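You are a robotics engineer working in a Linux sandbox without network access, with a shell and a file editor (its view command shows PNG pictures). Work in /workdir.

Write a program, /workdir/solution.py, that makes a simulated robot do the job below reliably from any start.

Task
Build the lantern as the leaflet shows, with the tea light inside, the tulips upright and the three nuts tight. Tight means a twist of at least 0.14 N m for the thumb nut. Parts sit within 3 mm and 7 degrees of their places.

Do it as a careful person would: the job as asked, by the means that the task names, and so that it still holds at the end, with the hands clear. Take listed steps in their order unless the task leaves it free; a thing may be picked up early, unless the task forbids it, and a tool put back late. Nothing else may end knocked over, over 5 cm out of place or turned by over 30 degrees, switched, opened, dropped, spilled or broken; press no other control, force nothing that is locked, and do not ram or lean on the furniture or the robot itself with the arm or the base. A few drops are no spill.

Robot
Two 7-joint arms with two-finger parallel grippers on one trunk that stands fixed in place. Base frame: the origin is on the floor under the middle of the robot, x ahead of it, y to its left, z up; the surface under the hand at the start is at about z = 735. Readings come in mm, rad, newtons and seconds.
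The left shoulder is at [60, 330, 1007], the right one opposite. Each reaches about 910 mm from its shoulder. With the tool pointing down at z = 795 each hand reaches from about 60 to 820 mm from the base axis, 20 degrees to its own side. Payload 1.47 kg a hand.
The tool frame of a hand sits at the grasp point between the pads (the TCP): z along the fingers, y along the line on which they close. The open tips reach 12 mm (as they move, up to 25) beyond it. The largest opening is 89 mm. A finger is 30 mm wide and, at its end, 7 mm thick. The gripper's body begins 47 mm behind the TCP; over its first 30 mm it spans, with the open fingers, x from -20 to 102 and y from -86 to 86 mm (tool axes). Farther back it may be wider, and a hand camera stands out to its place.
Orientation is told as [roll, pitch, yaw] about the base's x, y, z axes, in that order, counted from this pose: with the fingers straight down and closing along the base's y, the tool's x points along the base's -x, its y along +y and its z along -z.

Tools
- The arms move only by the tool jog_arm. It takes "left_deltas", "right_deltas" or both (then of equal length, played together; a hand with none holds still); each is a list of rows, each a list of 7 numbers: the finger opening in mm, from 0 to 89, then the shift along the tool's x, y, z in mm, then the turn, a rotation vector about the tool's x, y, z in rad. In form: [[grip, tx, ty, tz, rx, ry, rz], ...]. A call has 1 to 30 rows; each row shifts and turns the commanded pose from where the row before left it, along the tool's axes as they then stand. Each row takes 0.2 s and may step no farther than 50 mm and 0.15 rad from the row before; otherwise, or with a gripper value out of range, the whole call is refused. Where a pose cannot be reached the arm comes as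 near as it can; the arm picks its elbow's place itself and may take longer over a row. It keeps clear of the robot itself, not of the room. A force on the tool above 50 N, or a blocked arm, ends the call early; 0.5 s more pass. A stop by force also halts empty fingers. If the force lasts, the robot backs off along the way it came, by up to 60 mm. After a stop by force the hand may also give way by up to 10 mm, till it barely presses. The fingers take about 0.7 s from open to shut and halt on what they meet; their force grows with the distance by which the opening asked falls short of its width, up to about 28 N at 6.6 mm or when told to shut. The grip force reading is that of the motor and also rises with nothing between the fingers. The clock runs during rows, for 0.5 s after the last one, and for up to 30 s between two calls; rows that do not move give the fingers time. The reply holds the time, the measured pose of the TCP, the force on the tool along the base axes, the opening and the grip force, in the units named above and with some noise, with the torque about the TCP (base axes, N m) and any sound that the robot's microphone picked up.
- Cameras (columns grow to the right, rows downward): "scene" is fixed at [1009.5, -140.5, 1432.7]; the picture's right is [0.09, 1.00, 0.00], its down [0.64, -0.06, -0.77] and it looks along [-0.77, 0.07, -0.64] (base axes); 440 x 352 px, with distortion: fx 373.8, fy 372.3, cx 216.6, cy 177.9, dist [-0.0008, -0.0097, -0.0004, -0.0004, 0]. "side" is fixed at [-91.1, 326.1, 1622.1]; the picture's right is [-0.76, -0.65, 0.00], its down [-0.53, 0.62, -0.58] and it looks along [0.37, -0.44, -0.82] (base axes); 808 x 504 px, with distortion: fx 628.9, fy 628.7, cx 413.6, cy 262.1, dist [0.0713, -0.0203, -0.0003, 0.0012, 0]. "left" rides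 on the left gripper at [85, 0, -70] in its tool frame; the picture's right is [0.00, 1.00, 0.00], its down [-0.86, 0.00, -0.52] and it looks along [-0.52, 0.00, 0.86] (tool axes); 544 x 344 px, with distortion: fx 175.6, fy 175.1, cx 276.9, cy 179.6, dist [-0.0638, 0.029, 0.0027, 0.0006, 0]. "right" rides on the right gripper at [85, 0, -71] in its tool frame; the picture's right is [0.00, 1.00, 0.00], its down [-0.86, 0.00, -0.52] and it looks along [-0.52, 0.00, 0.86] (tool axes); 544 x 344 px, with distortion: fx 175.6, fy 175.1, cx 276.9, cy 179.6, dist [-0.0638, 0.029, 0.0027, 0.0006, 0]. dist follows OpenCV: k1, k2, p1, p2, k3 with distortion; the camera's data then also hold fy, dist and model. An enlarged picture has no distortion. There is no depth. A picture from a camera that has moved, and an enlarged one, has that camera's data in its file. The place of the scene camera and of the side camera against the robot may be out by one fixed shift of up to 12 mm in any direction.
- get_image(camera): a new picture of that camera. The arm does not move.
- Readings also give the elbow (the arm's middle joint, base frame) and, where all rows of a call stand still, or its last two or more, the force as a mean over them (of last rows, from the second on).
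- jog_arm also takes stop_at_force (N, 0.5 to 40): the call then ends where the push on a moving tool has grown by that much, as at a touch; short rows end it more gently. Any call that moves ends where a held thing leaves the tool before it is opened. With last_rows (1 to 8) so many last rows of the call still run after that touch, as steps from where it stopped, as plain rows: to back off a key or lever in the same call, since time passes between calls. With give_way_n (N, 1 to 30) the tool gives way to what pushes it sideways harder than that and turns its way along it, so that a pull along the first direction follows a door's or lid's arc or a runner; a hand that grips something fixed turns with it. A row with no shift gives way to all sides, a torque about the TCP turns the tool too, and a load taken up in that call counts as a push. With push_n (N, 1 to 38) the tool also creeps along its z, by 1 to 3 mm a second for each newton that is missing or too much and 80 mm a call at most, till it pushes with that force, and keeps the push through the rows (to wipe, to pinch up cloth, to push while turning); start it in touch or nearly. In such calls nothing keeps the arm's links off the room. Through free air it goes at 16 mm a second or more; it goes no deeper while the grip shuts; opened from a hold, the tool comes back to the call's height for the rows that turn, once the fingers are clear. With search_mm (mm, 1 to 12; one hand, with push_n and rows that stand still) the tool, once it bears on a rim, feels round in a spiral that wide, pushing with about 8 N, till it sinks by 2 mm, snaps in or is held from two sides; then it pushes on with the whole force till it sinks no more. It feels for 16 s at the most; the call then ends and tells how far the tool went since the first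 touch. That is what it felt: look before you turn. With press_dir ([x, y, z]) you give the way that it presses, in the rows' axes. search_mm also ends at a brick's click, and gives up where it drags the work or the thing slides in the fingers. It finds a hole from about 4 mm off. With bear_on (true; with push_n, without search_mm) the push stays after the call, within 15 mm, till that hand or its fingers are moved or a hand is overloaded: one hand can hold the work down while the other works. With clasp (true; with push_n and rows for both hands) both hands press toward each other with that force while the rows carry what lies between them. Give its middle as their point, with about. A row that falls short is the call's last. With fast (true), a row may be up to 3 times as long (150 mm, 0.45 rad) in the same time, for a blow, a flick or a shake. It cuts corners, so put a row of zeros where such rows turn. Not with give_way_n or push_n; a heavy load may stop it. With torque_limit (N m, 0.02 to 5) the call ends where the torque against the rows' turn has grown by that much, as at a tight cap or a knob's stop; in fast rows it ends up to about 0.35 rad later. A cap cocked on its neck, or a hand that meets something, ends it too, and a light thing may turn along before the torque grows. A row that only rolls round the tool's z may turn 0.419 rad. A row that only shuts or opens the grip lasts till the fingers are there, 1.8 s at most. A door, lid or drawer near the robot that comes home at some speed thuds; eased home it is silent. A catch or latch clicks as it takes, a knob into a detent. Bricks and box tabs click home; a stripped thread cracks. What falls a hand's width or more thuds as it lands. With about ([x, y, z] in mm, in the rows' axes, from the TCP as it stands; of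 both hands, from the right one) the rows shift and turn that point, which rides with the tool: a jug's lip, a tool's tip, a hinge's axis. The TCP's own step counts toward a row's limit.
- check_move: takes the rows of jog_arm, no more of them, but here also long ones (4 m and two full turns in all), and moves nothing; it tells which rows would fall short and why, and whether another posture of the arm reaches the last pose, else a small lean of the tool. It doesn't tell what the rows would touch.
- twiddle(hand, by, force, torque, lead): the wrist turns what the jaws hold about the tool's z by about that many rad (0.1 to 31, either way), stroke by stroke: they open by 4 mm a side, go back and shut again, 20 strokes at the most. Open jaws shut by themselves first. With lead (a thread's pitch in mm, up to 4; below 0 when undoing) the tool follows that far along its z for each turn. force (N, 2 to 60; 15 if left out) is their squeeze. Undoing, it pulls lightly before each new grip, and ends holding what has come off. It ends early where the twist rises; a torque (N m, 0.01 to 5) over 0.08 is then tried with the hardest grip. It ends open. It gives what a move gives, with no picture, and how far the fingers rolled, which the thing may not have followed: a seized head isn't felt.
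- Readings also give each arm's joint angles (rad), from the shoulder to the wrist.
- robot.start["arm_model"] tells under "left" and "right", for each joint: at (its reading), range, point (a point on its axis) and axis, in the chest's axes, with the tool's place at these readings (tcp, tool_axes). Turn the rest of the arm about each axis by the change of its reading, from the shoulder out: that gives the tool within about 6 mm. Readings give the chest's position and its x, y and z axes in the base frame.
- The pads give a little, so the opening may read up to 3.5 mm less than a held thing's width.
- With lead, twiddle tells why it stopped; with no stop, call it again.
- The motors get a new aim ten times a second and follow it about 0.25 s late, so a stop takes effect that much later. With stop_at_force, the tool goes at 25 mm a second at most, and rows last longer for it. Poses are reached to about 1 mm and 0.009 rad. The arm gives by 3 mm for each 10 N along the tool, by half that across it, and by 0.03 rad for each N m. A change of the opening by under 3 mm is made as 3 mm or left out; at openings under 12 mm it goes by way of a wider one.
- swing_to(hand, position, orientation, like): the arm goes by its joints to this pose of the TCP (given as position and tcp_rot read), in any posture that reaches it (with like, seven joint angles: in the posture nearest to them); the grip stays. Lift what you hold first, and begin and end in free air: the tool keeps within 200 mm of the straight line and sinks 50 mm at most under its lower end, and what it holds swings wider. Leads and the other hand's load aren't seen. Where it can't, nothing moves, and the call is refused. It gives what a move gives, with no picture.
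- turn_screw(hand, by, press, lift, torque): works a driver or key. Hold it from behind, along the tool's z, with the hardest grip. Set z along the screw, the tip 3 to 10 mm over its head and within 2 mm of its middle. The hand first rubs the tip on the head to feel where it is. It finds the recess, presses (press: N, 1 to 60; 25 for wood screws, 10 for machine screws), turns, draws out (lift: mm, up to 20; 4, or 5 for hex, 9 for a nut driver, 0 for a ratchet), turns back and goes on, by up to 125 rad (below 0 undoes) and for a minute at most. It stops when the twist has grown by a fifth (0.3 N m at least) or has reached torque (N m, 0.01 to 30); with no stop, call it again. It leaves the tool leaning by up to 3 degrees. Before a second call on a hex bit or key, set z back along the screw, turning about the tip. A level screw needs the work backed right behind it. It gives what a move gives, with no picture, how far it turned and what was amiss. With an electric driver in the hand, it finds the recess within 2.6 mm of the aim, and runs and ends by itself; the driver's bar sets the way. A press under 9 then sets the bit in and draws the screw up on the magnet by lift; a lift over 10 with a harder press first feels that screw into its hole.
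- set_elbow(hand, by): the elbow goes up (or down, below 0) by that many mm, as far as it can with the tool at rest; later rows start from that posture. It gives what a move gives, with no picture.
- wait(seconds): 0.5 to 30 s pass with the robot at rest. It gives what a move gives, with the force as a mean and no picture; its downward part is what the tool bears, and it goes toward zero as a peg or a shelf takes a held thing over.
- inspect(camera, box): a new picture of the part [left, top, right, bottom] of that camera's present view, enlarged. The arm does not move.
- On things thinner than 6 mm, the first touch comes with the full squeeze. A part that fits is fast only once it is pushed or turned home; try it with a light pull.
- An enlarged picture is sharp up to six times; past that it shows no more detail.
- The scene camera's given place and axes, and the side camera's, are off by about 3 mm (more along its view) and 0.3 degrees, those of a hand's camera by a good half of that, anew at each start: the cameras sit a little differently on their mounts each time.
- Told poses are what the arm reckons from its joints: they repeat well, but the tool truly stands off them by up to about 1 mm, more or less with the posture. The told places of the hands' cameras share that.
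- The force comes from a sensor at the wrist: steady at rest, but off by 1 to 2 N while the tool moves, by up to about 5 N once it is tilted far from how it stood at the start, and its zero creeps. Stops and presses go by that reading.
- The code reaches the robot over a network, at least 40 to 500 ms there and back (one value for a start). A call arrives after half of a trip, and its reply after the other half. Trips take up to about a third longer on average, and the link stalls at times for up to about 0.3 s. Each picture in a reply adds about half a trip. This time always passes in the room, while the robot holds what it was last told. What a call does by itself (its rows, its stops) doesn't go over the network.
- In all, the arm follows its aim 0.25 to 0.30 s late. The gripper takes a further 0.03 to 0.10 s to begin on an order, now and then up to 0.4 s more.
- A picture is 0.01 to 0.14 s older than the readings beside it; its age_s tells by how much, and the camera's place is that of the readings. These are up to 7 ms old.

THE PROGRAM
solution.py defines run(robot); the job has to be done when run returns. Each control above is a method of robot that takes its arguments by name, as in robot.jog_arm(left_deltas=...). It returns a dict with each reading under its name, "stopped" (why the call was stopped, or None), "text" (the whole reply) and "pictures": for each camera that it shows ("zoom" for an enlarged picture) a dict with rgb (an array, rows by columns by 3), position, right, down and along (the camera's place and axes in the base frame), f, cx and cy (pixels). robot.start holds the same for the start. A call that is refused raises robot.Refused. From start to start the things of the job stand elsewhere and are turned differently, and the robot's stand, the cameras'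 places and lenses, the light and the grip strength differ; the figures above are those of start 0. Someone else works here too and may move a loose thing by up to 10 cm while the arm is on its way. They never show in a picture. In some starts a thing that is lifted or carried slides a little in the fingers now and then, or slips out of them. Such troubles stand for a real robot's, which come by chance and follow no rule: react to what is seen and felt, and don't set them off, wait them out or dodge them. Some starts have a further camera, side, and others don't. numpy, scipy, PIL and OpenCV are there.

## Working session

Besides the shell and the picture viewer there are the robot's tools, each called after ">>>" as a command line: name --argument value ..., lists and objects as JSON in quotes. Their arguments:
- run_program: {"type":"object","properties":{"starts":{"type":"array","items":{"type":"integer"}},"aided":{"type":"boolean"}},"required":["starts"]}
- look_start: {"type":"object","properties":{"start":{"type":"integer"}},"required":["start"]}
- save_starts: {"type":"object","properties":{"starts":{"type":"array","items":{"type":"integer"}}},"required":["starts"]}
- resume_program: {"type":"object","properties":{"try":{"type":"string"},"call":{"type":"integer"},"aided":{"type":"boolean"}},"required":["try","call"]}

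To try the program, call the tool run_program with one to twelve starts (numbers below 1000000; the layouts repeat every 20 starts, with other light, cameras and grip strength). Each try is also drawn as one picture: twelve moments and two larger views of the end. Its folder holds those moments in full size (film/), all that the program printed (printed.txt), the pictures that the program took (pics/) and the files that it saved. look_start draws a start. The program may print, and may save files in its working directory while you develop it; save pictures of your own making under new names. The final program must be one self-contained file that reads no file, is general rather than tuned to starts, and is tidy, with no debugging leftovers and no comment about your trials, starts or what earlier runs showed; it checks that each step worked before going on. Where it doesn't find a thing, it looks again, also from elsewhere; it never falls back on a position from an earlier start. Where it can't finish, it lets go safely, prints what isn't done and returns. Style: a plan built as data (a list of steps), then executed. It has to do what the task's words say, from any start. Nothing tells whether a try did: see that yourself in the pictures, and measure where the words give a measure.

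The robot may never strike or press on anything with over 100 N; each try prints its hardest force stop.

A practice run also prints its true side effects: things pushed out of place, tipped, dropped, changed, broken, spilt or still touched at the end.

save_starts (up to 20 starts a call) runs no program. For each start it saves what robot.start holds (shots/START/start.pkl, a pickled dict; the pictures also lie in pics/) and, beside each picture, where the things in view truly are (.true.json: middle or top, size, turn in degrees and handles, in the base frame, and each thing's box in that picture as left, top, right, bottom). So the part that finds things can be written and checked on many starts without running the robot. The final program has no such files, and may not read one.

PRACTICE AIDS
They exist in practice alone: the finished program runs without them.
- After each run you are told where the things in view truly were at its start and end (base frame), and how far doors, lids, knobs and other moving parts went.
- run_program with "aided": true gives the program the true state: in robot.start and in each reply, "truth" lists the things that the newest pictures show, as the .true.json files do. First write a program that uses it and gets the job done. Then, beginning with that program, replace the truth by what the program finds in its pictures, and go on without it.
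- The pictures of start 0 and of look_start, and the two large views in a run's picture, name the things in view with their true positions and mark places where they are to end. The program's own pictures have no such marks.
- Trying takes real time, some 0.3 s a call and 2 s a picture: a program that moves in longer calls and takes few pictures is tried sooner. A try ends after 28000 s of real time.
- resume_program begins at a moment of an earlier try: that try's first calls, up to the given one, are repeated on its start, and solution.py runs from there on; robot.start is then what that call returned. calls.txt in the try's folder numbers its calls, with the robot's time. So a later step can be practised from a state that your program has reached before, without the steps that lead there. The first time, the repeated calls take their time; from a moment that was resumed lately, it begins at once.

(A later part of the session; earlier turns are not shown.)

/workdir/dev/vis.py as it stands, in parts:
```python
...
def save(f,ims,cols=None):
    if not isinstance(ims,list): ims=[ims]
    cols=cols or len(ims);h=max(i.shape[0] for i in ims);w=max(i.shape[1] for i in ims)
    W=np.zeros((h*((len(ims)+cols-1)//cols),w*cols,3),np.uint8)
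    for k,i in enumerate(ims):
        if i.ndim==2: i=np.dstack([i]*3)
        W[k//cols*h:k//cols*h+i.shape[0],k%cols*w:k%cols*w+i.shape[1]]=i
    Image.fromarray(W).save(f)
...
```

View /workdir/runs/026_start1015/film.png

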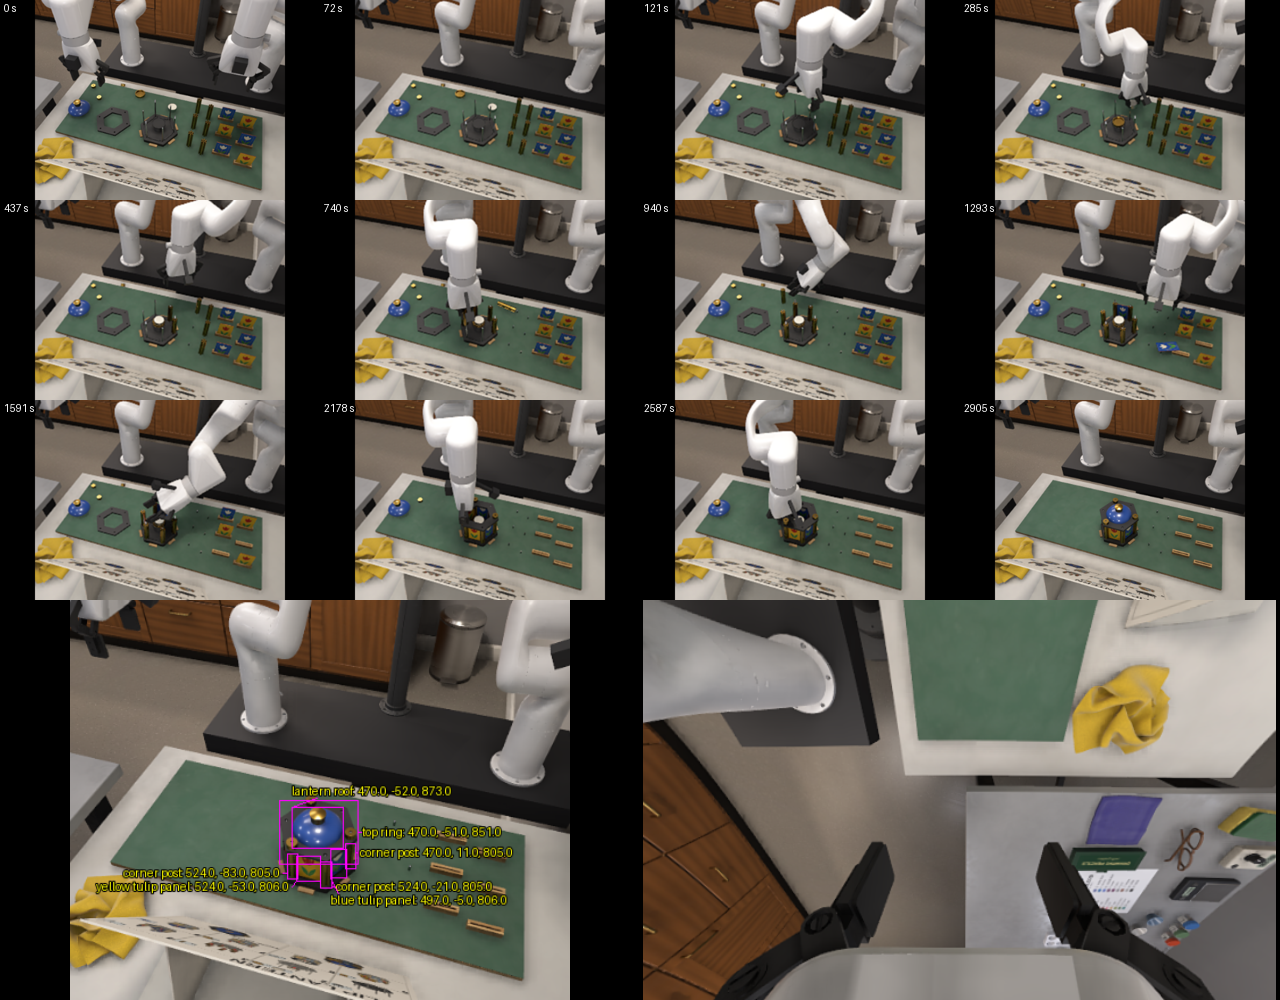

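```bash
cd /workdir; for d in runs/026_*; do echo == $d; ls $d/pics | grep png | sort -n | tail -12 | tr '\n' ' '; echo; done; tail -50 runs/026_start1015/calls.txt | cut -c1-100; grep -n "^def \|^class " solution.py | tail -50
```

```text
== runs/026_start1004
1019_zoom.png 1036_zoom.png 1039_zoom.png 1042_zoom.png 1045_zoom.png 1048_zoom.png 1050_zoom.png 1052_zoom.png 1057_zoom.png 1064_zoom.png 1073_zoom.png 1076_zoom.png 
== runs/026_start1006
988_zoom.png 1005_zoom.png 1008_zoom.png 1012_zoom.png 1015_zoom.png 1018_zoom.png 1020_zoom.png 1022_zoom.png 1027_zoom.png 1034_zoom.png 1043_zoom.png 1046_zoom.png 
== runs/026_start1008
1251_zoom.png 1267_zoom.png 1270_zoom.png 1274_zoom.png 1277_zoom.png 1280_zoom.png 1282_zoom.png 1284_zoom.png 1289_zoom.png 1296_zoom.png 1309_zoom.png 1312_zoom.png 
== runs/026_start1009
1031_zoom.png 1050_zoom.png 1053_zoom.png 1056_zoom.png 1059_zoom.png 1062_zoom.png 1064_zoom.png 1066_zoom.png 1071_zoom.png 1078_zoom.png 1087_zoom.png 1090_zoom.png 
== runs/026_start1011
1058_zoom.png 1063_zoom.png 1068_zoom.png 1072_zoom.png 1075_zoom.png 1078_zoom.png 1080_zoom.png 1082_zoom.png 1087_zoom.png 1094_zoom.png 1103_zoom.png 1106_zoom.png 
== runs/026_start1012
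982_zoom.png 998_zoom.png 1001_zoom.png 1005_zoom.png 1008_zoom.png 1011_zoom.png 1013_zoom.png 1015_zoom.png 1020_zoom.png 1028_zoom.png 1037_zoom.png 1040_zoom.png 
== runs/026_start1013
1161_zoom.png 1165_zoom.png 1169_zoom.png 1173_zoom.png 1176_zoom.png 1178_zoom.png 1180_zoom.png 1185_zoom.png 1192_zoom.png 1197_zoom.png 1205_zoom.png 1208_zoom.png 
== runs/026_start1014
961_zoom.png 978_zoom.png 981_zoom.png 985_zoom.png 988_zoom.png 991_zoom.png 993_zoom.png 995_zoom.png 1000_zoom.png 1007_zoom.png 1016_zoom.png 1019_zoom.png 
== runs/026_start1015
1455_zoom.png 1460_zoom.png 1464_zoom.png 1468_zoom.png 1471_zoom.png 1474_zoom.png 1476_zoom.png 1478_zoom.png 1483_zoom.png 1490_zoom.png 1500_zoom.png 1503_zoom.png 
== runs/026_start1018
1001_zoom.png 1018_zoom.png 1021_zoom.png 1024_zoom.png 1027_zoom.png 1030_zoom.png 1032_zoom.png 1034_zoom.png 1039_zoom.png 1046_zoom.png 1055_zoom.png 1058_zoom.png 
1379 2827.1 s wait
1380 2827.3 s inspect
1381 2831.9 s swing_to
1382 2833.1 s jog_arm
1383 2836.3 s swing_to
1384 2837.7 s wait
1385 2837.9 s inspect
1386 2839.2 s jog_arm
1387 2841.0 s swing_to
1388 2842.3 s wait
1389 2842.5 s inspect
1390 2849.9 s swing_to
1391 2853.1 s swing_to
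1392 2854.4 s wait
1393 2854.7 s inspect
1394 2856.9 s swing_to
1395 2858.2 s wait
1396 2858.5 s inspect
1397 2862.0 s swing_to
1398 2863.4 s wait
1399 2863.6 s inspect
1400 2865.1 s wait
1401 2865.3 s inspect
1402 2866.8 s wait
1403 2867.0 s inspect
1404 2868.7 s jog_arm
1405 2870.6 s swing_to
1406 2872.2 s jog_arm
1407 2873.5 s wait
1408 2873.8 s inspect
1409 2875.9 s jog_arm
1410 2877.5 s jog_arm
1411 2879.1 s jog_arm
1412 2880.9 s jog_arm
1413 2882.7 s swing_to
1414 2884.0 s wait
1415 2884.3 s inspect
1416 2885.7 s jog_arm
1417 2886.7 s jog_arm
1418 2890.7 s jog_arm
1419 2892.0 s jog_arm
1420 2893.6 s jog_arm
1421 2895.2 s jog_arm
1422 2896.6 s swing_to
1423 2898.0 s wait
1424 2898.2 s inspect
1425 2901.2 s swing_to
1426 2902.5 s wait
1427 2902.8 s inspect
1428 2904.7 s swing_to
131:def gripper_boxes(opening):
145:def gripper_points(opening):
150:def clearance(tool, opening, points):
160:def polygon(sides, first=0.0):
164:def rectangle(length, width):
171:def lathe(profile, section=CIRCLE):
193:def rim(scale, z, section=CIRCLE):
200:def block(scale, low, high, section=CIRCLE):
204:def placed(pose, edges):
209:def around(edges, radius, angles=range(0, 360, 60)):
213:def both_ends(edges, height):
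220:class Hold:
245:class Kind:
312:class Part:
347:def turned(period, step):
351:def tilted(tilts, period=360, step=18):
355:def rod_tip(flat, chamfer):
359:def rod_top(index):
429:def sample(image, uv):
435:def hull(points):
439:def patches(mask):
445:def likeness(a, b):
452:class View:
604:def best(fits, count=None):
610:def sweep(view, edges, poses, middle, reach, grain):
630:def crossing(views, sightings):
637:def edge_equations(view, edges, pose, reach):
651:def refine(views, edges, pose, middle, freedom, axes=STILL, reach=2.0):
674:def match(views, kind, guesses, reach, grain):
685:def locate(views, kind, guesses, reach):
697:def locate_held(view, kind, pose, hold):
718:def cover(views, kind, seeds):
737:def colour_share(views, kind, pose):
744:def lies_there(view, part):
753:def tulip_up(views, kind, pose):
763:def countersink_down(views, pose):
778:def fit_shift(centre, points, views, sightings):
794:def fit_mount(views, sightings):
810:class Bench:
1070:class Load:
1079:class Hand:
1301:class Move:
1328:def cheapest(moves):
1332:class Planner:
1505:class Crew:
1721:class Builder(Crew):
1964:class Step:
1980:def corner(index, height):
1984:def side(index, height):
2011:def run(robot):
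```

```bash
cd /workdir; sed -n 1721,2017p solution.py
```

```text
class Builder(Crew):
    """Carries out the steps of the plan."""

    def planner(self, part, step):
        return Planner(self.bench, self.hands, part, step.seat, self.tried)

    def take_aim(self, part, move):
        """The move, corrected by a look at the lantern from where the hand will come down."""
        hand = self.use(move.hand)
        self.travel(hand, self.bench.aloft(self.bench.lifted(part.kind, move.goal) @ move.grip))
        return replace(move, goal=self.register(hand) @ move.goal)

    def reach_for(self, part, move):
        """Brings the fingers to a part, after a last look that it is still there."""
        hand, kind = self.use(move.hand), part.kind
        part.pose = move.origin
        aloft, near, tool = move.approach(self.bench, kind)
        hand.set_grip(move.opening)
        self.travel(hand, aloft)
        hand.move(near)
        if not move.hold.edge_on and not lies_there(hand.look(part.middle, kind.size + 6), part):
            raise Trouble("it has been moved")
        if hand.feel(tool, 6, 5) and distance(hand.pose[:3, 3], tool[:3, 3]) > 4:
            raise Trouble("the fingers met something on their way down")

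    def drag(self, part, move):
        """Draws a part over the board under the shut finger tips."""
        hand = move.hand
        hand.feel(raised(hand.aim, -20), 3)
        rows = hand.rows_to(move.goal @ inverse(move.origin) @ hand.aim, 3)
        hand.jog(hand.still(3) + rows, push_n=3, press_dir=hand.downward, stop_at_force=12)
        self.let_go(hand)
        part.pose = move.goal

    def pick(self, part, move):
        """Shuts the fingers on a part and draws it up."""
        hand, width, tool = move.hand, move.hold.width, move.origin @ move.grip
        if self.bench.headroom(apply(tool, gripper_points(width))) < 0.5:
            hand.scrape_shut(width)
        else:
            hand.set_grip(0)
        if not max(0.4 * width, width - 4.5) < hand.opening < width + 2.5:
            raise Trouble("the fingers did not get hold of it")
        miss = inverse(hand.pose) @ tool
        miss = shift(miss[:3, 3] * (X + Z)) @ twist(rotation_vector(miss) * Y)
        hand.load = Load(part, move.hold, miss @ inverse(move.grip), hand.opening)
        self.bench.loose.remove(part)
        if not self.bench.on_lantern(part):
            self.bench.holders.append(part.holder)
        hand.move(raised(hand.aim, 25), pace=10)

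    def look_in_hand(self, hand):
        """Sees how the held part sits in the fingers now."""
        load, kind = hand.load, hand.load.part.kind
        thought = hand.pose @ load.held
        view = hand.look(apply(thought, kind.middle), kind.size + (20 if kind.sheet else 10))
        score, pose = locate_held(view, kind, thought, load.hold)
        if load.hold.edge_on:
            pose = raised(thought, -hand.above(pose))
        if score > (0.5 if load.hold.edge_on else 0.3):
            load.held = inverse(hand.pose) @ pose

    def lift(self, hand):
        hand.move(hand.placing(self.bench.lifted(hand.load.part.kind, hand.aim @ hand.load.held)))

    def bring(self, hand, goal):
        """Carries the held part to a place above its goal."""
        self.lift(hand)
        self.travel(hand, hand.placing(self.bench.lifted(hand.load.part.kind, goal)))

    def lower(self, hand, goal, entry):
        """Lowers the held part home, feeling round wherever it catches."""
        for near_enough in (HOME, HOME + 1.5, HOME + 2):
            hand.sink(goal)
            if hand.above(goal) > near_enough:
                self.look_in_hand(hand)
            before = hand.above(goal)
            if before < near_enough:
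                return True
            hand.jog(hand.still(8), push_n=6, search_mm=4, press_dir=hand.downward)
            hand.aim = shift(hand.pose[:3, 3]) @ attitude(hand.placing(goal))
            if before - 1.5 < hand.above(goal) < min(entry - 30, hand.load.part.kind.bite):
                return True
        return hand.above(goal) < near_enough

    def slot_in(self, hand, goal, entry):
        """Lowers a sheet, which would swivel if pressed; tells whether it is well in its slots."""
        if hand.feel(raised(hand.aim, -10), 3, 0.5) and hand.above(goal) > entry - 2:
            return False
        for _ in range(2):
            if hand.above(goal) > HOME:
                hand.sink(goal)
        if not hand.load.hold.edge_on:
            self.look_in_hand(hand)
        x, y, z = (hand.pose @ hand.load.held - goal)[:3, 3]
        return np.hypot(x, y) < 8 and z < max(8, entry - 50)

    def let_go(self, hand):
        hand.load = None
        hand.set_grip(hand.opening + RELEASE_ROOM)
        hand.move(hand.aim @ shift(0, 0, -40), pace=15)
        self.rise(hand)
        hand.set_grip(WIDE_OPEN)

    def put_down(self, hand, goal):
        kind = hand.load.part.kind
        self.bring(hand, goal)
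        hand.move(hand.placing(raised(goal, 15 + kind.bite)))
        hand.feel(hand.placing(raised(goal, -1)), 4, 3)
        self.let_go(hand)
        self.bench.loose.append(Part(kind, goal))

    def fetch(self, step):
        """Takes up the step's part, first setting it down elsewhere if it lies awkwardly.

        Gives the move that is to take it to its seat, or None if it is there already.
        """
        for _ in range(6):
            for part in self.find(step.kind):
                if step.is_met_by(part, self.bench.lantern):
                    self.bench.loose.remove(part)
                    return None
                move = self.planner(part, step).best()
                if move:
                    break
            else:
                raise Trouble(f"no {step.kind.name} is to be seen where the fingers can get at it")
            self.tried.append(move)
            if move.fitting:
                move = self.take_aim(part, move)
            self.reach_for(part, move)
            if move.hold is DRAG:
                self.drag(part, move)
                continue
            self.pick(part, move)
            if move.fitting:
                return move
            self.put_down(move.hand, move.goal)
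        raise Trouble("it does not come to lie well")

    def insert(self, step, hand, goal):
        """Sets the held part in its place; where it catches, backs off and tries close by."""
        entry = (hand.lantern @ step.seat)[2, 3] + step.entry - goal[2, 3]
        self.bring(hand, goal)
        goes_in = self.slot_in if step.kind.sheet else self.lower
        for nudge in NUDGES:
            self.look_in_hand(hand)
            hand.settle(hand.placing(raised(goal @ shift(nudge, 0), entry + 5)))
            if goes_in(hand, goal, entry):
                self.let_go(hand)
                return
            self.lift(hand)
        raise Trouble("it does not go down into its place")

    def install(self, step):
        """Fetches a part, sets it in its place and looks that it sits there."""
        move = self.fetch(step)
        if move:
            with self.mishaps(step):
                self.insert(step, move.hand, move.goal)
            self.check(step)
        self.bench.seat(Part(step.kind, step.seat))

    def tighten(self, step):
        """Runs a nut down its thread till the twist tells that it is tight."""
        hand, hold = self.use(self.nearer((self.bench.lantern @ step.seat)[:3, 3])), NUT.holds[0]
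        yaw = turn(Z, hand.yaw + 45 * hand.side)
        tool = raised(shift((hand.lantern @ step.seat)[:3, 3]) @ yaw @ hold.tool(), 1.5)
        self.travel(hand, raised(tool, CRUISE))
        tool = self.register(hand) @ tool
        hand.set_grip(hold.release)
        hand.settle(raised(tool, 25))
        for _ in range(5):
            if hand.feel(shift(tool[:3, 3]) @ pointing(hand.facing), 6, 5):
                raise Trouble("the fingers met something beside the nut")
            stopped = hand.twiddle(by=13, force=15, torque=TIGHT, lead=PITCH)
            if stopped and "torque" in stopped:
                self.let_go(hand)
                self.bench.seat(Part(NUT, step.seat))
                self.check(step)
                return
        raise Trouble("it does not get tight")

    def check(self, step):
        """Looks that the step's part is in its seat; one that sits askew counts as loose."""
        hand = self.hand
        for retry in (0, 1):
            if retry:
                self.register(hand)
            part = self.seen_at(step.kind, hand.lantern @ step.seat, retry)
            if part and step.is_met_by(part, hand.lantern):
                return
        if part and self.bench.lacks(step.kind):
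            self.bench.loose.append(part)
        raise Trouble("it sits askew" if part else "it is not in its place")

    def withdraw(self, step):
        """Puts down what the working hand holds, and takes the hand clear."""
        hand = self.hand
        with suppress(*self.faults):
            if hand.load:
                self.put_down(hand, self.planner(hand.load.part, step).resting_place(hand))
        with suppress(*self.faults):
            if hand.load:
                hand.feel(raised(hand.aim, TABLE - hand.aim[2, 3]), 4, 5)
        with suppress(*self.faults):
            self.let_go(hand)

    @property
    def faults(self):
        return Trouble, self.robot.Refused, ValueError, IndexError, cv2.error

    @contextmanager
    def mishaps(self, step):
        try:
            yield
        except self.faults as fault:
            print(f"{step.title}: {fault}")
            if self.hand:
                self.withdraw(step)

    def carry_out(self, step):
        """Tries a step, looking round afresh after each failure; tells whether it is done."""
        self.tried = []
        for attempt in range(ATTEMPTS):
            self.attempt = attempt
            with self.mishaps(step):
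                if attempt and step.action is Builder.install:
                    self.take_stock()
                step.action(self, step)
                return True
        return False

    def finish(self):
        """Takes both hands clear of the work."""
        with suppress(*self.faults):
            if self.hand:
                self.park(self.hand)


# ---------------------------------------------------------------- the plan

@dataclass(frozen=True, eq=False)
class Step:
    title: str
    action: Callable
    kind: Kind = None
    seat: np.ndarray = None  # in the lantern's frame
    entry: float = 0.0       # how far above the seat the part begins to engage
    play: float = 5.0        # how far above or below the seat the part may be seen afterwards

    def is_met_by(self, part, lantern):
        off = inverse(lantern @ self.seat) @ part.pose
        x, y, z = apply(off, self.kind.middle) - self.kind.middle
        tilt = wrap(angle(off[:3, 2], Z), 180)
        yaw = wrap(heading(off[:3, 0]), self.kind.period or 1)
        return np.hypot(x, y) < 3 and abs(z) < self.play and np.hypot(tilt, yaw) < 6


def corner(index, height):
    return turn(Z, 60 * index) @ shift(ROD_CIRCLE, 0, height) @ turn(Z, 30)


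def side(index, height):
    """The side that follows a corner anticlockwise, seen from above."""
    return turn(Z, 60 * index + 30) @ shift(ROD_CIRCLE * np.sqrt(0.75), 0, height) @ turn(Z, 90)


INSTALL, TIGHTEN = Builder.install, Builder.tighten
SLOT, THREAD = POST_TOP - LEDGE, 5.5

PLAN = [
    Step("find the base and the parts", Builder.get_ready),
    Step("cup on the pedestal", INSTALL, CUP, shift(0, 0, PEDESTAL), 4),
    Step("tea light in the cup", INSTALL, TEA_LIGHT, shift(0, 0, PEDESTAL + 2), 10),
    *[Step(f"post {k + 1}", INSTALL, POST, corner(k, PLATE), rod_top(k)[2] - PLATE)
      for k in range(6)],
    *[Step(f"blue panel {k + 1}", INSTALL, BLUE_PANEL, side(2 * k + 1, LEDGE), SLOT)
      for k in range(3)],
    *[Step(f"yellow panel {k + 1}", INSTALL, YELLOW_PANEL, side(2 * k, LEDGE), SLOT)
      for k in range(3)],
    Step("top ring", INSTALL, RING, shift(0, 0, POST_TOP), LONG_ROD - POST_TOP),
    *[Step(f"nut {k + 1} on its rod", INSTALL, NUT, corner(2 * k, RING_TOP + THREAD), 6.5, 3.5)
      for k in range(3)],
    *[Step(f"nut {k + 1} tight", TIGHTEN, NUT, corner(2 * k, RING_TOP), play=3.5)
      for k in range(3)],
    Step("roof", INSTALL, ROOF, shift(0, 0, RING_TOP - 7), 8),
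]


def run(robot):
    builder = Builder(robot)
    undone = list(dropwhile(builder.carry_out, PLAN))
    builder.finish()
    if undone:
        print("Not done:", ", ".join(step.title for step in undone))
```

```bash
cd /workdir; python3 - <<'E'
from PIL import Image
import glob,os
for d in sorted(glob.glob('runs/026_*')):
    f=sorted(glob.glob(d+'/film/*'))[-1]
    print(f,Image.open(f).size)
d='runs/026_start1015'
fs=sorted(glob.glob(d+'/pics/*.png'),key=lambda f:int(os.path.basename(f).split('_')[0]))[-20:]
ims=[Image.open(f).convert('RGB') for f in fs]
W=Image.new('RGB',(5*320,4*300))
for k,i in enumerate(ims):
    i.thumbnail((320,300)); W.paste(i,((k%5)*320,(k//5)*300))
W.save('/tmp/m.png')
E
cat runs/026_start1015/pics/1503_zoom.json
```

```text
runs/026_start1004/film/11_2183s.png (640, 400)
runs/026_start1006/film/11_2041s.png (640, 400)
runs/026_start1008/film/11_2445s.png (640, 400)
runs/026_start1009/film/11_2254s.png (640, 400)
runs/026_start1011/film/11_1950s.png (640, 400)
runs/026_start1012/film/11_2245s.png (640, 400)
runs/026_start1013/film/11_2222s.png (640, 400)
runs/026_start1014/film/11_1826s.png (640, 400)
runs/026_start1015/film/11_2905s.png (640, 400)
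runs/026_start1018/film/11_1952s.png (640, 400)
{"position": [426.9, -49.8, 1031.1], "right": [0.8663, 0.4994, -0.0033], "down": [0.4299, -0.7421, 0.5143], "along": [0.2544, -0.447, -0.8577], "f": 488.6, "cx": 139.3, "cy": 406.1, "age_s": 0.027}
```

View /tmp/m.png

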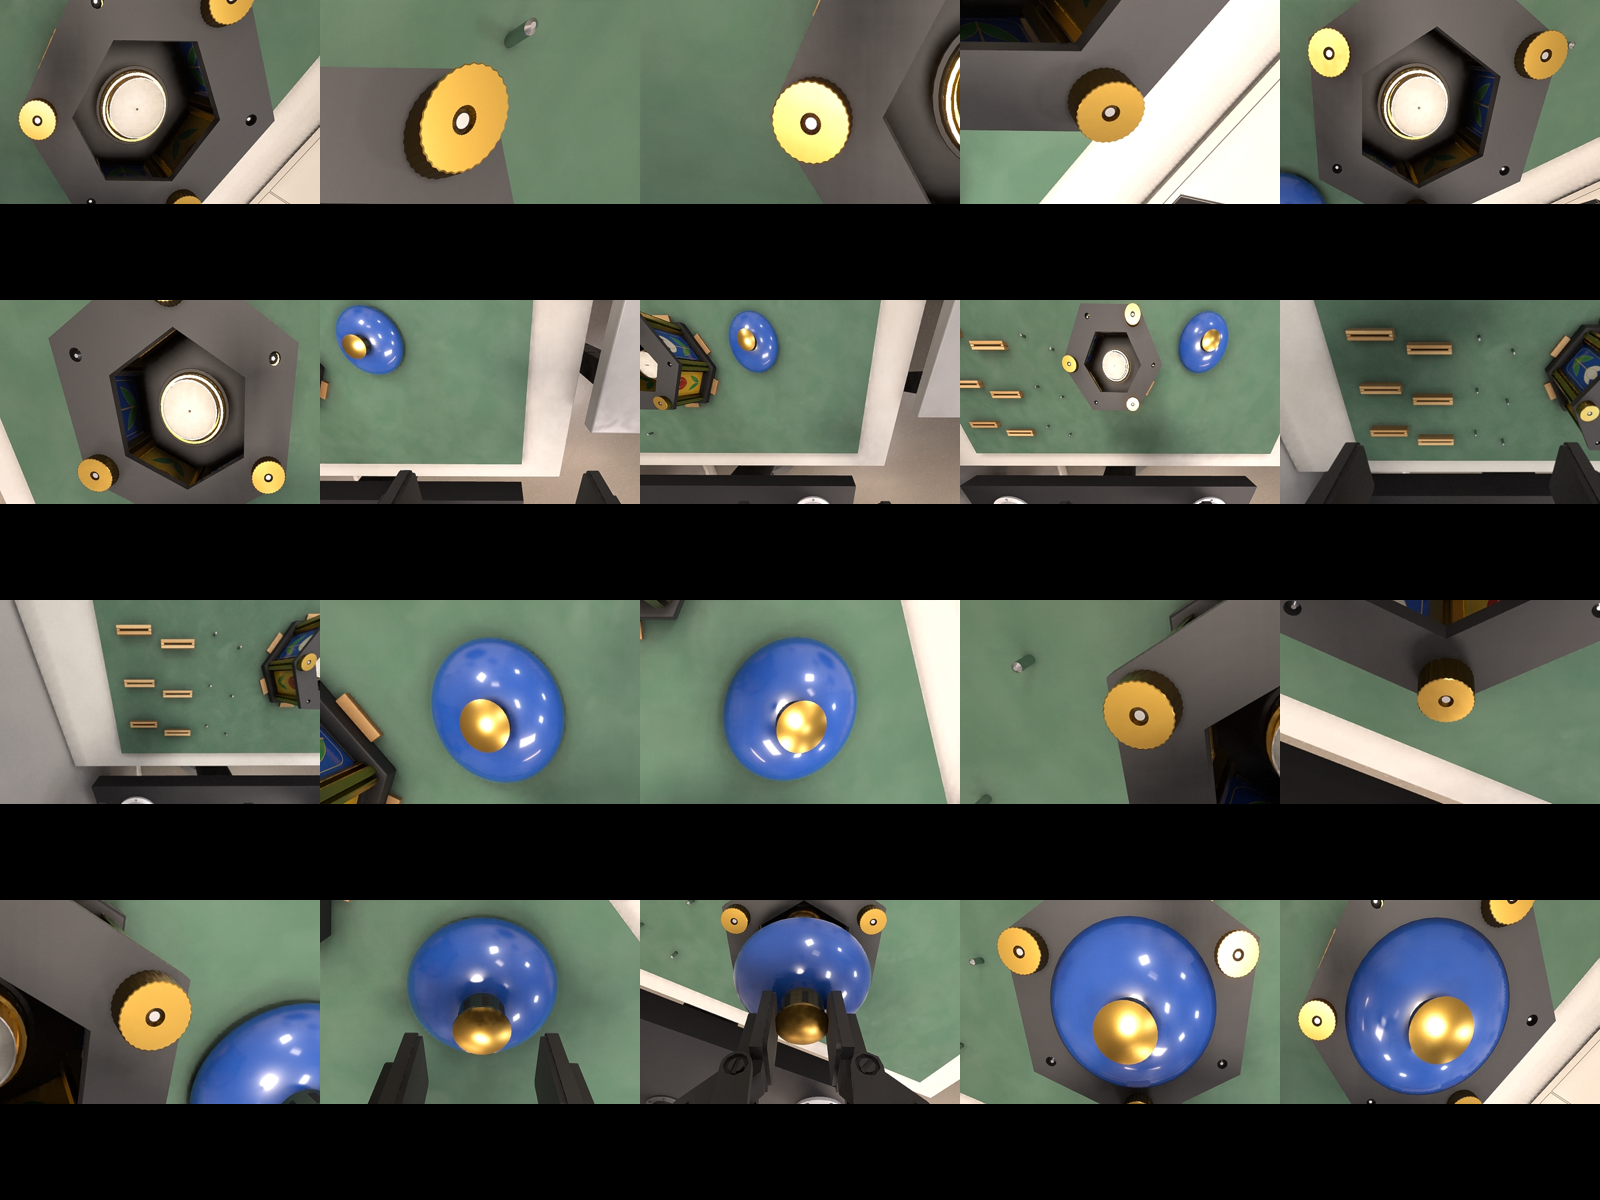

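```bash
cd /workdir; cat dev/off.py; cat dev/py; sed -n 1,60p solution.py; sed -n 355,520p solution.py; sed -n 674,700p solution.py
```

```text
import sys,pickle,json,glob,time; sys.path.insert(0,'/workdir/dev')
import sol
from sol import *
from vis import save,gam
np.set_printoptions(suppress=True,linewidth=200,precision=2)
def loadlog(run):
    L=pickle.load(open(f'/workdir/runs/{run}/log.pkl','rb'))
    for n,kw,r in L:
        if isinstance(r,dict):
            for p in r.get('pictures',{}).values():
                if p['rgb'].ndim==1: p['rgb']=cv2.imdecode(p['rgb'],1)
    return L
def toolpose(r,n):
    return shift(r[n+'_position'])@twist(Rotation.from_euler('xyz',r[n+'_tcp_rot']).as_rotvec())@FINGERS_DOWN
def views(L,mounts={}):
    V={};last=L[0][2]
    for i,(n,kw,r) in enumerate(L):
        if not isinstance(r,dict): continue
        if 'left_position' in r: last=r
        if n in('inspect','get_image'):
            c=kw['camera'];p=list(r['pictures'].values())[0]
            V[i]=View(p,toolpose(last,c),last[c+'_width'],mounts.get(c,np.eye(4))) if c in('left','right') else View(p)
            V[i].cam=c
    return V
def draw(v,edges,pose,crop=True,n=400,g=0.6,size=400):
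    im=gam(v.rgb,g);P,uv,nn=v.outline(edges,pose,n)
    if len(P)==0: return cv2.resize(im,(size,size*346//544))
    o=np.zeros(2);s=size/544
    if crop:
        lo,hi=uv.min(0),uv.max(0);c=(lo+hi)/2;h=(hi-lo).max()/2*1.15+4;o=c-h;s=size/(2*h)
        im=cv2.warpAffine(im,np.array([[s,0,-o[0]*s],[0,s,-o[1]*s]]),(size,size),flags=cv2.INTER_CUBIC)
    else: im=cv2.warpAffine(im,np.array([[s,0,0],[0,s,0]]),(size,int(346*s)),flags=cv2.INTER_CUBIC)
    for u in (uv-o)*s:
        x,y=np.rint(u).astype(int)
        if 0<=y<im.shape[0] and 0<=x<im.shape[1]: im[y,x]=(255,0,255)
    return im
def pp(T):
    return f"{T[:3,3]} up{T[:2,2]*1000} yaw{heading(T[:3,0]):.2f}"
def flat(v,T,half,s,grid=0,g=.6):
    n=int(2*half*s);q=(np.arange(n)-(n-1)/2)/s
    A,B=np.meshgrid(q,q,indexing='ij');im=gam(v.sample(v.project(apply(T,np.stack([A,B,0*A],-1)))),g)
    if grid:
        o=im.copy()
        for k in range(-int(half/grid),int(half/grid)+1):
            j=int(round((n-1)/2+k*grid*s));col=(255,0,0) if k%5==0 else (0,255,255)
            cv2.line(o,(j,0),(j,n),col);cv2.line(o,(0,j),(n,j),col)
        im=cv2.addWeighted(im,.8,o,.2,0)
    return im
def rzmap(vs,poses,rs,zs,section=None,near=0):
    """edge energy for rims of scale r at height z"""
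    sec=CIRCLE if section is None else section
    a,b=sec,np.roll(sec,-1,0);k=max(1,120//len(sec));f=((np.arange(k)+.5)/k)[:,None,None]
    q=(a+(b-a)*f).reshape(-1,2);t=np.tile(unit(b-a),(k,1));M=0
    R,Zz=np.meshgrid(rs,zs)
    for v,T in zip(vs,poses):
        g=cv2.GaussianBlur(v.rgb,(0,0),.7);gx,gy=(cv2.Scharr(g,cv2.CV_32F,k,1-k)/32 for k in(1,0))
        P=apply(T,np.concatenate([R.reshape(-1,1,1)*q,np.broadcast_to(Zz.reshape(-1,1,1),(R.size,len(q),1))],-1))
        uv=v.project(P);d=unit(v.project(P+np.pad(t,[(0,0),(0,1)])@T[:3,:3].T*.1)-uv);uv=uv.astype(np.float32)
        sx,sy=(cv2.remap(m,uv[...,0],uv[...,1],cv2.INTER_LINEAR) for m in(gx,gy))
        e=np.linalg.norm(sx*d[...,1:]-sy*d[...,:1],axis=2)-np.linalg.norm(sx*d[...,:1]+sy*d[...,1:],axis=2)
        M=M+np.sqrt(np.sqrt(np.maximum(e,0)).mean(1)).reshape(R.shape)
    return M/len(vs)
def peaks(M,rs,zs,n=8):
    from scipy.ndimage import maximum_filter
    i,j=np.nonzero(M==maximum_filter(M,7));o=np.argsort(-M[i,j])[:n]
    return ' '.join(f"(r{rs[j[k]]:.1f} z{zs[i[k]]:.1f} {M[i[k],j[k]]:.2f})" for k in o)
def bundle(fn,par,groups,its=10,reach=1.0,fitmount=True,psig=1.0,tilt=1e-4,verbose=True,zsig=50):
    """groups: list of dict(views, pose, mount). par: dict name->value"""
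    from scipy.spatial import cKDTree
    names=list(par);x=np.array([par[k] for k in names],float);x0=x.copy();n=len(x)
    for w in np.geomspace(reach,.35,its):
        E=fn(**dict(zip(names,x)));tree=cKDTree(E[:,:3])
        D=[]
        for k in range(n):
            for eps in(1e-6,-1e-6):
                F=fn(**dict(zip(names,x+eps*np.eye(n)[k])))
                if F.shape==E.shape: break
            D.append((F[:,:3]-E[:,:3])/eps if F.shape==E.shape else 0*E[:,:3])
        D=np.array(D).reshape(n,len(E),3)
        N=n+12*len(groups);H=np.zeros((N,N));b=np.zeros(N);H[:n,:n]=np.eye(n)/psig**2;b[:n]=(x0-x)/psig**2;sc=[]
        for gi,g in enumerate(groups):
            o=n+12*gi;sg=np.r_[50,50,zsig,tilt,tilt,1,[1.5 if fitmount else 1e-5]*3,[.003 if fitmount else 1e-8]*3]
            H[o:o+12,o:o+12]+=np.diag(sg**-2.)
            if fitmount: b[o+6:o+12]-=np.r_[g['mount'][:3,3],rotation_vector(g['mount'])]/sg[6:]**2
            T=g['pose']
            for v in g['views']:
                v.pose=v.told@g['mount'];P,W,m,wt=edge_equations(v,E,T,w);sc.append(wt.sum())
                if not len(P): continue
                idx=tree.query(apply(inverse(T),P))[1];J=np.zeros((len(P),N))
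                J[:,:n]=np.einsum('kij,ij->ik',D[:,idx],W@T[:3,:3]);J[:,o:o+3]=W;J[:,o+3:o+6]=np.cross(P-T[:3,3],W)
                J[:,o+6:o+9]=-W@v.pose[:3,:3];J[:,o+9:o+12]=-np.cross(P-v.eye,W)@v.pose[:3,:3]
                H+=J.T*wt@J/.05**2;b+=J.T*wt@m/.05**2
        d=np.linalg.solve(H,b);x+=d[:n]
        for gi,g in enumerate(groups):
            e=d[n+12*gi:];g['pose']=shift(e[:3])@about(g['pose'][:3,3],twist(e[3:6]))@g['pose'];g['mount']=g['mount']@shift(e[6:9])@twist(e[9:12])
    if verbose:
        print({k:round(float(v),2) for k,v in zip(names,x)},'score',np.array(sc))
        for g in groups: print('  ',pp(g['pose']),'mount',g['mount'][:3,3],rotation_vector(g['mount'])*1000)
    return dict(zip(names,x))
NM={'candle cup':'cup','tea light':'tea light','corner post':'post','blue tulip panel':'blue panel','yellow tulip panel':'yellow panel','top ring':'ring','lantern roof':'roof'}
K={k.name:k for k in KINDS}
sol.log=lambda *a,**k:None;sol.true_offset=lambda *a:""
def outlines(run): return open(f'/workdir/runs/{run}/out.txt').read().split('\n')
def mounts(run):
    import re
    M={}
    for l in outlines(run):
        if ' calib ' in l:
            a,b=[np.array(x.split(),float) for x in re.findall(r'\[(.*?)\]',l)[:2]];M[l.split()[2]]=shift(a)@twist(b/1000)
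    return M
def truth(L,i,name,p):
    c=[t for t in L[i][2].get('truth',[]) if NM.get(t['name'])==name]
    return min(c,key=lambda t:distance(t['centre'],p)) if c else dict(centre=p,tilt=0,yaw=0)
class _R: pass
def restore(run,title,L=None):
    st=pickle.load(open(f'/workdir/runs/{run}/states.pkl','rb'))[title]
    s0=L[0][2] if L else loadlog(run)[0][2]
    r=_R();r.start=s0;r.get_image=lambda camera:s0
    B=Builder(r);d=st['bench']
    if 'fitted' in d: d['seated']=[(n,inverse(d['lantern'])@p,m) for n,p,m in d.pop('fitted')]
    for k in('loose','seated','refuted'): d[k]=[Part(K[n],p,m) for n,p,m in d.get(k,[])]
    d['holders']=[Part(K[h[0]],h[1]).holder if isinstance(h,tuple) else h for h in d['holders']]
    vars(B.bench).update(d)
    for h,(m,l) in zip(B.hands,st['hands']): h.mount,h.lantern=m,l
    return B
def keeps(run): return pickle.load(open(f'/workdir/runs/{run}/keep.pkl','rb'))
def ft(T): return f"{T[:3,3].round()} y{(heading(T[:3,1])-90)%360:.0f} l{angle(T[:3,2],-Z):.0f}"
def fp(T): return f"{T[:3,3].round(1)} t{angle(T[:3,2],Z):.1f}@{heading(T[:3,2]):.0f} y{heading(T[:3,0]):.1f}"
class Run:
    """lazy access to a run's pictures"""
    def __init__(s,run):
        s.run=run;s.L=pickle.load(open(f'/workdir/runs/{run}/log.pkl','rb'));s.M=mounts(run);s.K=keeps(run);s.ids=[i for i,x in enumerate(s.L) if x[0] in('inspect','get_image') and isinstance(x[2],dict)]
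        for p in s.L[0][2]['pictures'].values():
            if p['rgb'].ndim==1: p['rgb']=cv2.imdecode(p['rgb'],1)
        try: s.M=dict(zip(('left','right'),[m for m,l in list(pickle.load(open(f'/workdir/runs/{run}/states.pkl','rb')).values())[0]['hands']]))
        except Exception: pass
    def view(s,i):
        n,kw,r=s.L[i];c=kw['camera'];p=dict(list(r['pictures'].values())[0]);p['rgb']=cv2.imdecode(p['rgb'],1)
        last=next(x[2] for x in s.L[i::-1] if isinstance(x[2],dict) and 'left_position' in x[2])
        v=View(p,toolpose(last,c),last[c+'_width'],s.M.get(c,np.eye(4))) if c in('left','right') else View(p);v.cam=c;v.i=i;return v
    def last(s,i,n=1): return [s.view(j) for j in [j for j in s.ids if j<=i][-n:]]
    def kept(s,what,name=None): return [(i,k) for i,(w,k) in s.K.items() if w==what and (name is None or name in k[0])]
    def truth(s,i,name,p): return truth(s.L,i,name,p)
    def builder(s,title): return restore(s.run,title,s.L)
#!/bin/bash
cd /workdir; OMP_NUM_THREADS=1 OPENBLAS_NUM_THREADS=1 PYTHONPATH=/workdir/dev:$PYTHONPATH exec python3 "$@"
"""Builds the tulip lantern of the leaflet with a two-armed robot.

Parts are found by colour, measured by fitting their edges in the hand
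cameras' pictures, and set in place by touch.  Lengths are in mm, poses are
4 x 4 matrices in the base frame, and a part's frame sits under its middle.
"""
from collections.abc import Callable
from contextlib import contextmanager, suppress
from copy import copy
from dataclasses import dataclass, replace
from functools import cache, cached_property
from itertools import dropwhile, product

import cv2
import numpy as np
from numpy.lib.stride_tricks import sliding_window_view
from scipy.ndimage import gaussian_filter1d
from scipy.optimize import least_squares
from scipy.spatial import ConvexHull, Delaunay
from scipy.spatial.distance import cdist
from scipy.spatial.transform import Rotation
from scipy.stats.qmc import Halton


class Trouble(Exception):
    """An attempt went wrong; the step may be tried again."""


class OutOfReach(Trouble):
    """The arm cannot go there, and has not moved."""


# ---------------------------------------------------------------- geometry

X, Y, Z = np.eye(3)
STILL = np.eye(4)
FINGERS_DOWN = np.diag([-1.0, 1.0, -1.0, 1.0])


def unit(v):
    return v / np.maximum(np.linalg.norm(v, axis=-1, keepdims=True), 1e-9)


def shift(*v):
    pose = STILL.copy()
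    pose[:3, 3] = np.hstack(v) if len(v) > 1 else v[0]
    return pose


def twist(vector):
    pose = STILL.copy()
    pose[:3, :3] = cv2.Rodrigues(np.asarray(vector, float))[0]
    return pose


def turn(axis, degrees):
    return twist(unit(np.asarray(axis, float)) * np.radians(degrees))


def attitude(pose):
def rod_tip(flat, chamfer):
    return lathe([(2.5, -9), (2.5, -8), (2.5, -chamfer), (flat, 0), (0, 0)], polygon(24))


def rod_top(index):
    """In the lantern's frame, the even rods are the long, threaded ones."""
    return ROD_CIRCLE * direction(60 * index) + Z * (SHORT_ROD if index % 2 else LONG_ROD)


ROD_CIRCLE, SHORT_ROD, LONG_ROD = 62.0, 105.8, 120.0
PLATE, LEDGE, PEDESTAL, POST_TOP, RING_TOP = 16.0, 19.5, 52.0, 100.0, 108.0
TIPS = [rod_tip(1.5, 1.5), rod_tip(1.0, 1.8)]
NUT_TOP = np.vstack([rim(10.1, 0), rim(2.7, 0)])
BASE = np.vstack([block(78.4, 3, PLATE, HEXAGON), block(27.6, 48, 54),
                  around(block(2.5, PLATE, LONG_ROD, polygon(16)), ROD_CIRCLE, (0, 120, 240)),
                  around(block(2.5, PLATE, SHORT_ROD, polygon(16)), ROD_CIRCLE, (60, 180, 300))])
BASE_AND_JIG = np.vstack([BASE[::5], rim(90, 8, HEXAGON)[::3]])[:, :3]

UPRIGHT, LYING = [STILL], tilted([90], 180, 10)
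POST_END = np.vstack([around(rim(2.95, 84, polygon(3, 180)), 7.97),
                      rim(5.22, 84, polygon(12)), rim(3.02, 84, polygon(12))])
POST_SIDES = lathe([(9.78, -1), (9.78, 0), (9.78, 84), (9.78, 85)], polygon(12, 15))

POST_EDGES = np.vstack([POST_SIDES[abs(POST_SIDES[:, 5]) < 0.1], POST_SIDES[::8],
                        both_ends(POST_END, 84)])

POST = Kind(
    "post", "brass", POST_EDGES, turned(60, 10) + LYING,
    [Hold(shift(0, 0, z) @ turn(Z, yaw), 18.9, 14, (0, 15) if z > 50 else ())
     for z, yaw in [(60, 30), (72, 30), (66, 0), (42, 30), (42, 0)]],
    period=60, steady=3, reversible=True, holder=block(2.6, 0, 15, polygon(4)))
BLUE_PANEL = Kind(
    "blue panel", "blue", block(1, 0, 79, rectangle(51, 2)), turned(180, 10) + LYING,
    [Hold(shift(0, 0, 55), 2, 12, (0, 15)),
     Hold(shift(0, 0, 64), 2, 8, (15, 30, 45, 60), (20, 30, 40)),
     Hold(shift(0, 0, 62) @ turn(Z, 90), 51, 4, (30, 45, 60), (32, 40, 48, 56)),
     *[Hold(shift(0, 0, z) @ turn(Z, 90), 51, 4, ()) for z in (8, 24, 40, 72)],
     *[Hold(shift(x, 0, 39.5) @ turn(X, 90) @ face, 79, 4, ())
       for x in (0, 18) for face in turned(360, 180)],
     *[Hold(shift(x, 0, z), 2, 5, ()) for x in (-18, 0, 18) for z in (7, 40, 72)]],
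    period=180, steady=60, sheet=True, holder=block(1, 0, 13.5, rectangle(62, 13)))
YELLOW_PANEL = replace(BLUE_PANEL, name="yellow panel", colour="brass")
CUP = Kind(
    "cup", "brass",
    lathe([(0, 0), (21.8, 0), (22.9, 1.1), (22.9, 12), (21.1, 12), (20.1, 10.5), (20.1, 0)]),
    UPRIGHT + tilted([12, 22, 32]) + [turn(X, 180)], [Hold(shift(0, 0, 8), 45.8, 4)], steady=45)
TEA_LIGHT = Kind(
    "tea light", "white", np.vstack([rim(19.1, 19.2, polygon(120)), block(19.1, 0, 19.2)[::7]]),
    UPRIGHT + tilted([25]), [Hold(shift(0, 0, 14), 38, 2.5)], steady=45)
RING = Kind(
    "ring", "dark",
    np.vstack([lathe([(43.8, 0), (76.1, 0), (76.1, 8), (43.8, 8), (43.8, 0), (76.1, 0)], HEXAGON),
               both_ends(around(rim(3.05, 8), ROD_CIRCLE), 8)]),
    turned(60, 3), [Hold(shift(0, 52, 5) @ face, 28, 3.5) for face in turned(360, 180)],
    period=60, steady=45, reversible=True)
NUT = Kind(
    "nut", "brass", np.vstack([block(10.1, 0, 12), both_ends(rim(2.7, 12), 12)]),
    UPRIGHT + tilted([30, 60], 360, 30) + LYING,
    [Hold(shift(0, 0, 6), 20, 3, (0, 15, 30)),
     *[Hold(shift(0, 0, 6) @ turn(X, quarter), 12, 3, ()) for quarter in (90, -90)]],
    steady=35)
ROOF = Kind(
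    "roof", "blue", np.vstack([rim(47.1, 8.5), rim(15.1, 48.2), block(36, 0, 6)[:120:20]]),
    UPRIGHT + tilted([8, 16]), [Hold(shift(0, 0, 47), 30, 10, (0, 15))], steady=30)

KINDS = {CUP: 1, TEA_LIGHT: 1, POST: 6, BLUE_PANEL: 3, YELLOW_PANEL: 3, RING: 1, NUT: 3, ROOF: 1}

TABLE, BOARD_THICKNESS, TABLE_MARGIN = 735.0, 12.0, 150.0
BOARD_GREEN = np.array([72.0, 92.0, 76.0])
CRUISE, CARRY = 55.0, 30.0


# ------------------------------------------------------------------ vision

def sample(image, uv):
    uv = np.asarray(uv, np.float32)
    return cv2.remap(image, uv[..., 0], uv[..., 1], cv2.INTER_LINEAR,
                     borderMode=cv2.BORDER_REPLICATE)


def hull(points):
    return cv2.convexHull(np.float32(points).reshape(-1, 2))[:, 0]


def patches(mask):
    """The outlines of a mask's patches, leaving out holes and specks."""
    contours, _ = cv2.findContours(np.uint8(mask), cv2.RETR_LIST, cv2.CHAIN_APPROX_SIMPLE)
    return [contour for contour in contours if cv2.contourArea(contour, oriented=True) < -25]


def likeness(a, b):
    """The share that the convex hulls of two sets of pixels have in common."""
    a, b = hull(a), hull(b)
    common = max(cv2.intersectConvexConvex(a, b)[0], 0.0)
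    return common / max(cv2.contourArea(a) + cv2.contourArea(b) - common, 1.0)


class View:
    """One picture with its camera; hand cameras also know the fingers in it."""

    def __init__(self, picture, tool=None, opening=None, mount=STILL):
        self.rgb = np.asarray(picture["rgb"], np.float32)
        self.focal = np.array([picture["f"], picture.get("fy", picture["f"])])
        self.middle = np.array([picture["cx"], picture["cy"]]) - 0.5
        self.lens = np.asarray(picture.get("dist", np.zeros(5)), float)
        axes = np.column_stack([picture[k] for k in ("right", "down", "along")])
        self.told = shift(picture["position"]) @ twist(rotation_vector(axes))
        self.pose = self.told @ mount
        self.tool, self.opening = tool, opening
        self.evidence = {}

    @property
    def eye(self):
        return self.pose[:3, 3]

    def project(self, points):
        p = (np.asarray(points, float) - self.eye) @ self.pose[:3, :3]
        x, y = np.moveaxis(p[..., :2] / np.maximum(p[..., 2:], 1.0), -1, 0)
        k1, k2, p1, p2, k3 = self.lens
        r2 = np.minimum(x * x + y * y, 9.0)
        radial = 1 + r2 * (k1 + r2 * (k2 + r2 * k3))
        bent = np.stack([x * radial + 2 * p1 * x * y + p2 * (r2 + 2 * x * x),
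                         y * radial + 2 * p2 * x * y + p1 * (r2 + 2 * y * y)], -1)
        return bent * self.focal + self.middle

    def on_level(self, pixel, z):
        """Where the ray through a pixel meets the height z."""
        seen = ((np.asarray(pixel, float) - self.middle) / self.focal).reshape(1, 1, 2)
        ray = self.pose[:3, :3] @ np.append(cv2.undistortPoints(seen, np.eye(3), self.lens), 1)
        return self.eye + ray * (z - self.eye[2]) / ray[2]

    def pixels_per_mm(self, point):
        return self.focal[0] / max((point - self.eye) @ self.pose[:3, 2], 1.0)

    def shows(self, points):
        """Which points lie in the picture and not behind the gripper."""
        uv = self.project(points)
        shown = np.all((uv > 3) & (uv < np.array(self.rgb.shape[1::-1]) - 4), -1)
        if self.tool is not None:
            eye = apply(inverse(self.tool), self.eye)
            rays = apply(inverse(self.tool), points) - eye + 1e-9
            for low, high in gripper_boxes(self.opening)[:-1]:
                a, b = (low - eye) / rays, (high - eye) / rays
                enter, leave = np.minimum(a, b).max(-1), np.maximum(a, b).min(-1)
                shown &= (enter > leave) | (enter > 1) | (leave < 0)
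        return shown

    @cached_property
    def masks(self):
        """Where the picture has each colour; the board's green tells the light."""
        def shades(rgb):
            return cv2.split(cv2.cvtColor(np.float32(rgb / 255), cv2.COLOR_RGB2HSV))

        smooth = cv2.GaussianBlur(self.rgb, (0, 0), 0.8)
        hue, depth, light = shades(smooth)
        green = (abs(hue - 135) < 50) & (abs(depth - 0.26) < 0.14) & (light > 0.1)
        if green.mean() > 0.05:
            hue, depth, light = shades(smooth * BOARD_GREEN / np.median(smooth[green], 0))
        even = cv2.morphologyEx(light, cv2.MORPH_GRADIENT, np.ones((3, 3))) < 0.08
        spot = np.ones([int(26 * self.focal[0] / (self.eye[2] - TABLE))] * 2)
        masks = {
            "glint": (depth < 0.3) & (cv2.morphologyEx(light, cv2.MORPH_TOPHAT, spot) > 0.06)
            & (light > 0.7),
            "green": (abs(hue - 135) < 35) & (depth > 0.12) & (light > 0.15),
            "brass": (abs(hue - 66) < 29) & (depth > 0.3) | (abs(hue - 30) < 15) & (depth > 0.6),
            "blue": (abs(hue - 222) < 28) & (depth > 0.3) & (light > 0.12),
def match(views, kind, guesses, reach, grain):
    slid = [sweep(view, kind.edges, guesses, kind.middle, reach, grain) for view in views]
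    fits = []
    for pairs in sorted(zip(*slid), key=lambda pairs: -sum(score for score, _ in pairs))[:5]:
        middles = [apply(pose, kind.middle) for _, pose in pairs]
        pose = shift(crossing(views, middles) - middles[0]) @ pairs[0][1]
        freedom = [5, 5, 5, 10, 10, 10 if kind.period else FIXED]
        fits.append(refine(views, kind.edges, pose, kind.middle, freedom, pose, 2 * grain))
    return best(fits)


def locate(views, kind, guesses, reach):
    """Finds a part near one of the guessed poses in views from two sides: (score, pose)."""
    fit = match(views, kind, guesses, reach, 0.4 + kind.size / 80)
    tips = np.arange(-2, 3) / kind.size
    rolls = np.arange(-1, 2) / kind.radius if kind.period else [0]
    for step in (4.5, 2.5, 1.2):
        nudged = [fit[1] @ about(kind.middle, twist(step * np.array(nudge)))
                  for nudge in product(tips, tips, rolls)]
        fit = best([fit, match(views, kind, nudged, 2 + step, 0.2 + step / 8)])
    return fit


def locate_held(view, kind, pose, hold):
    """Finds a held part that may have slid down or sagged between the pads: (score, pose)."""
    def wary(fits):
        """Seen edge on, a sheet's corner is easily mistaken for the finger tips."""
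```

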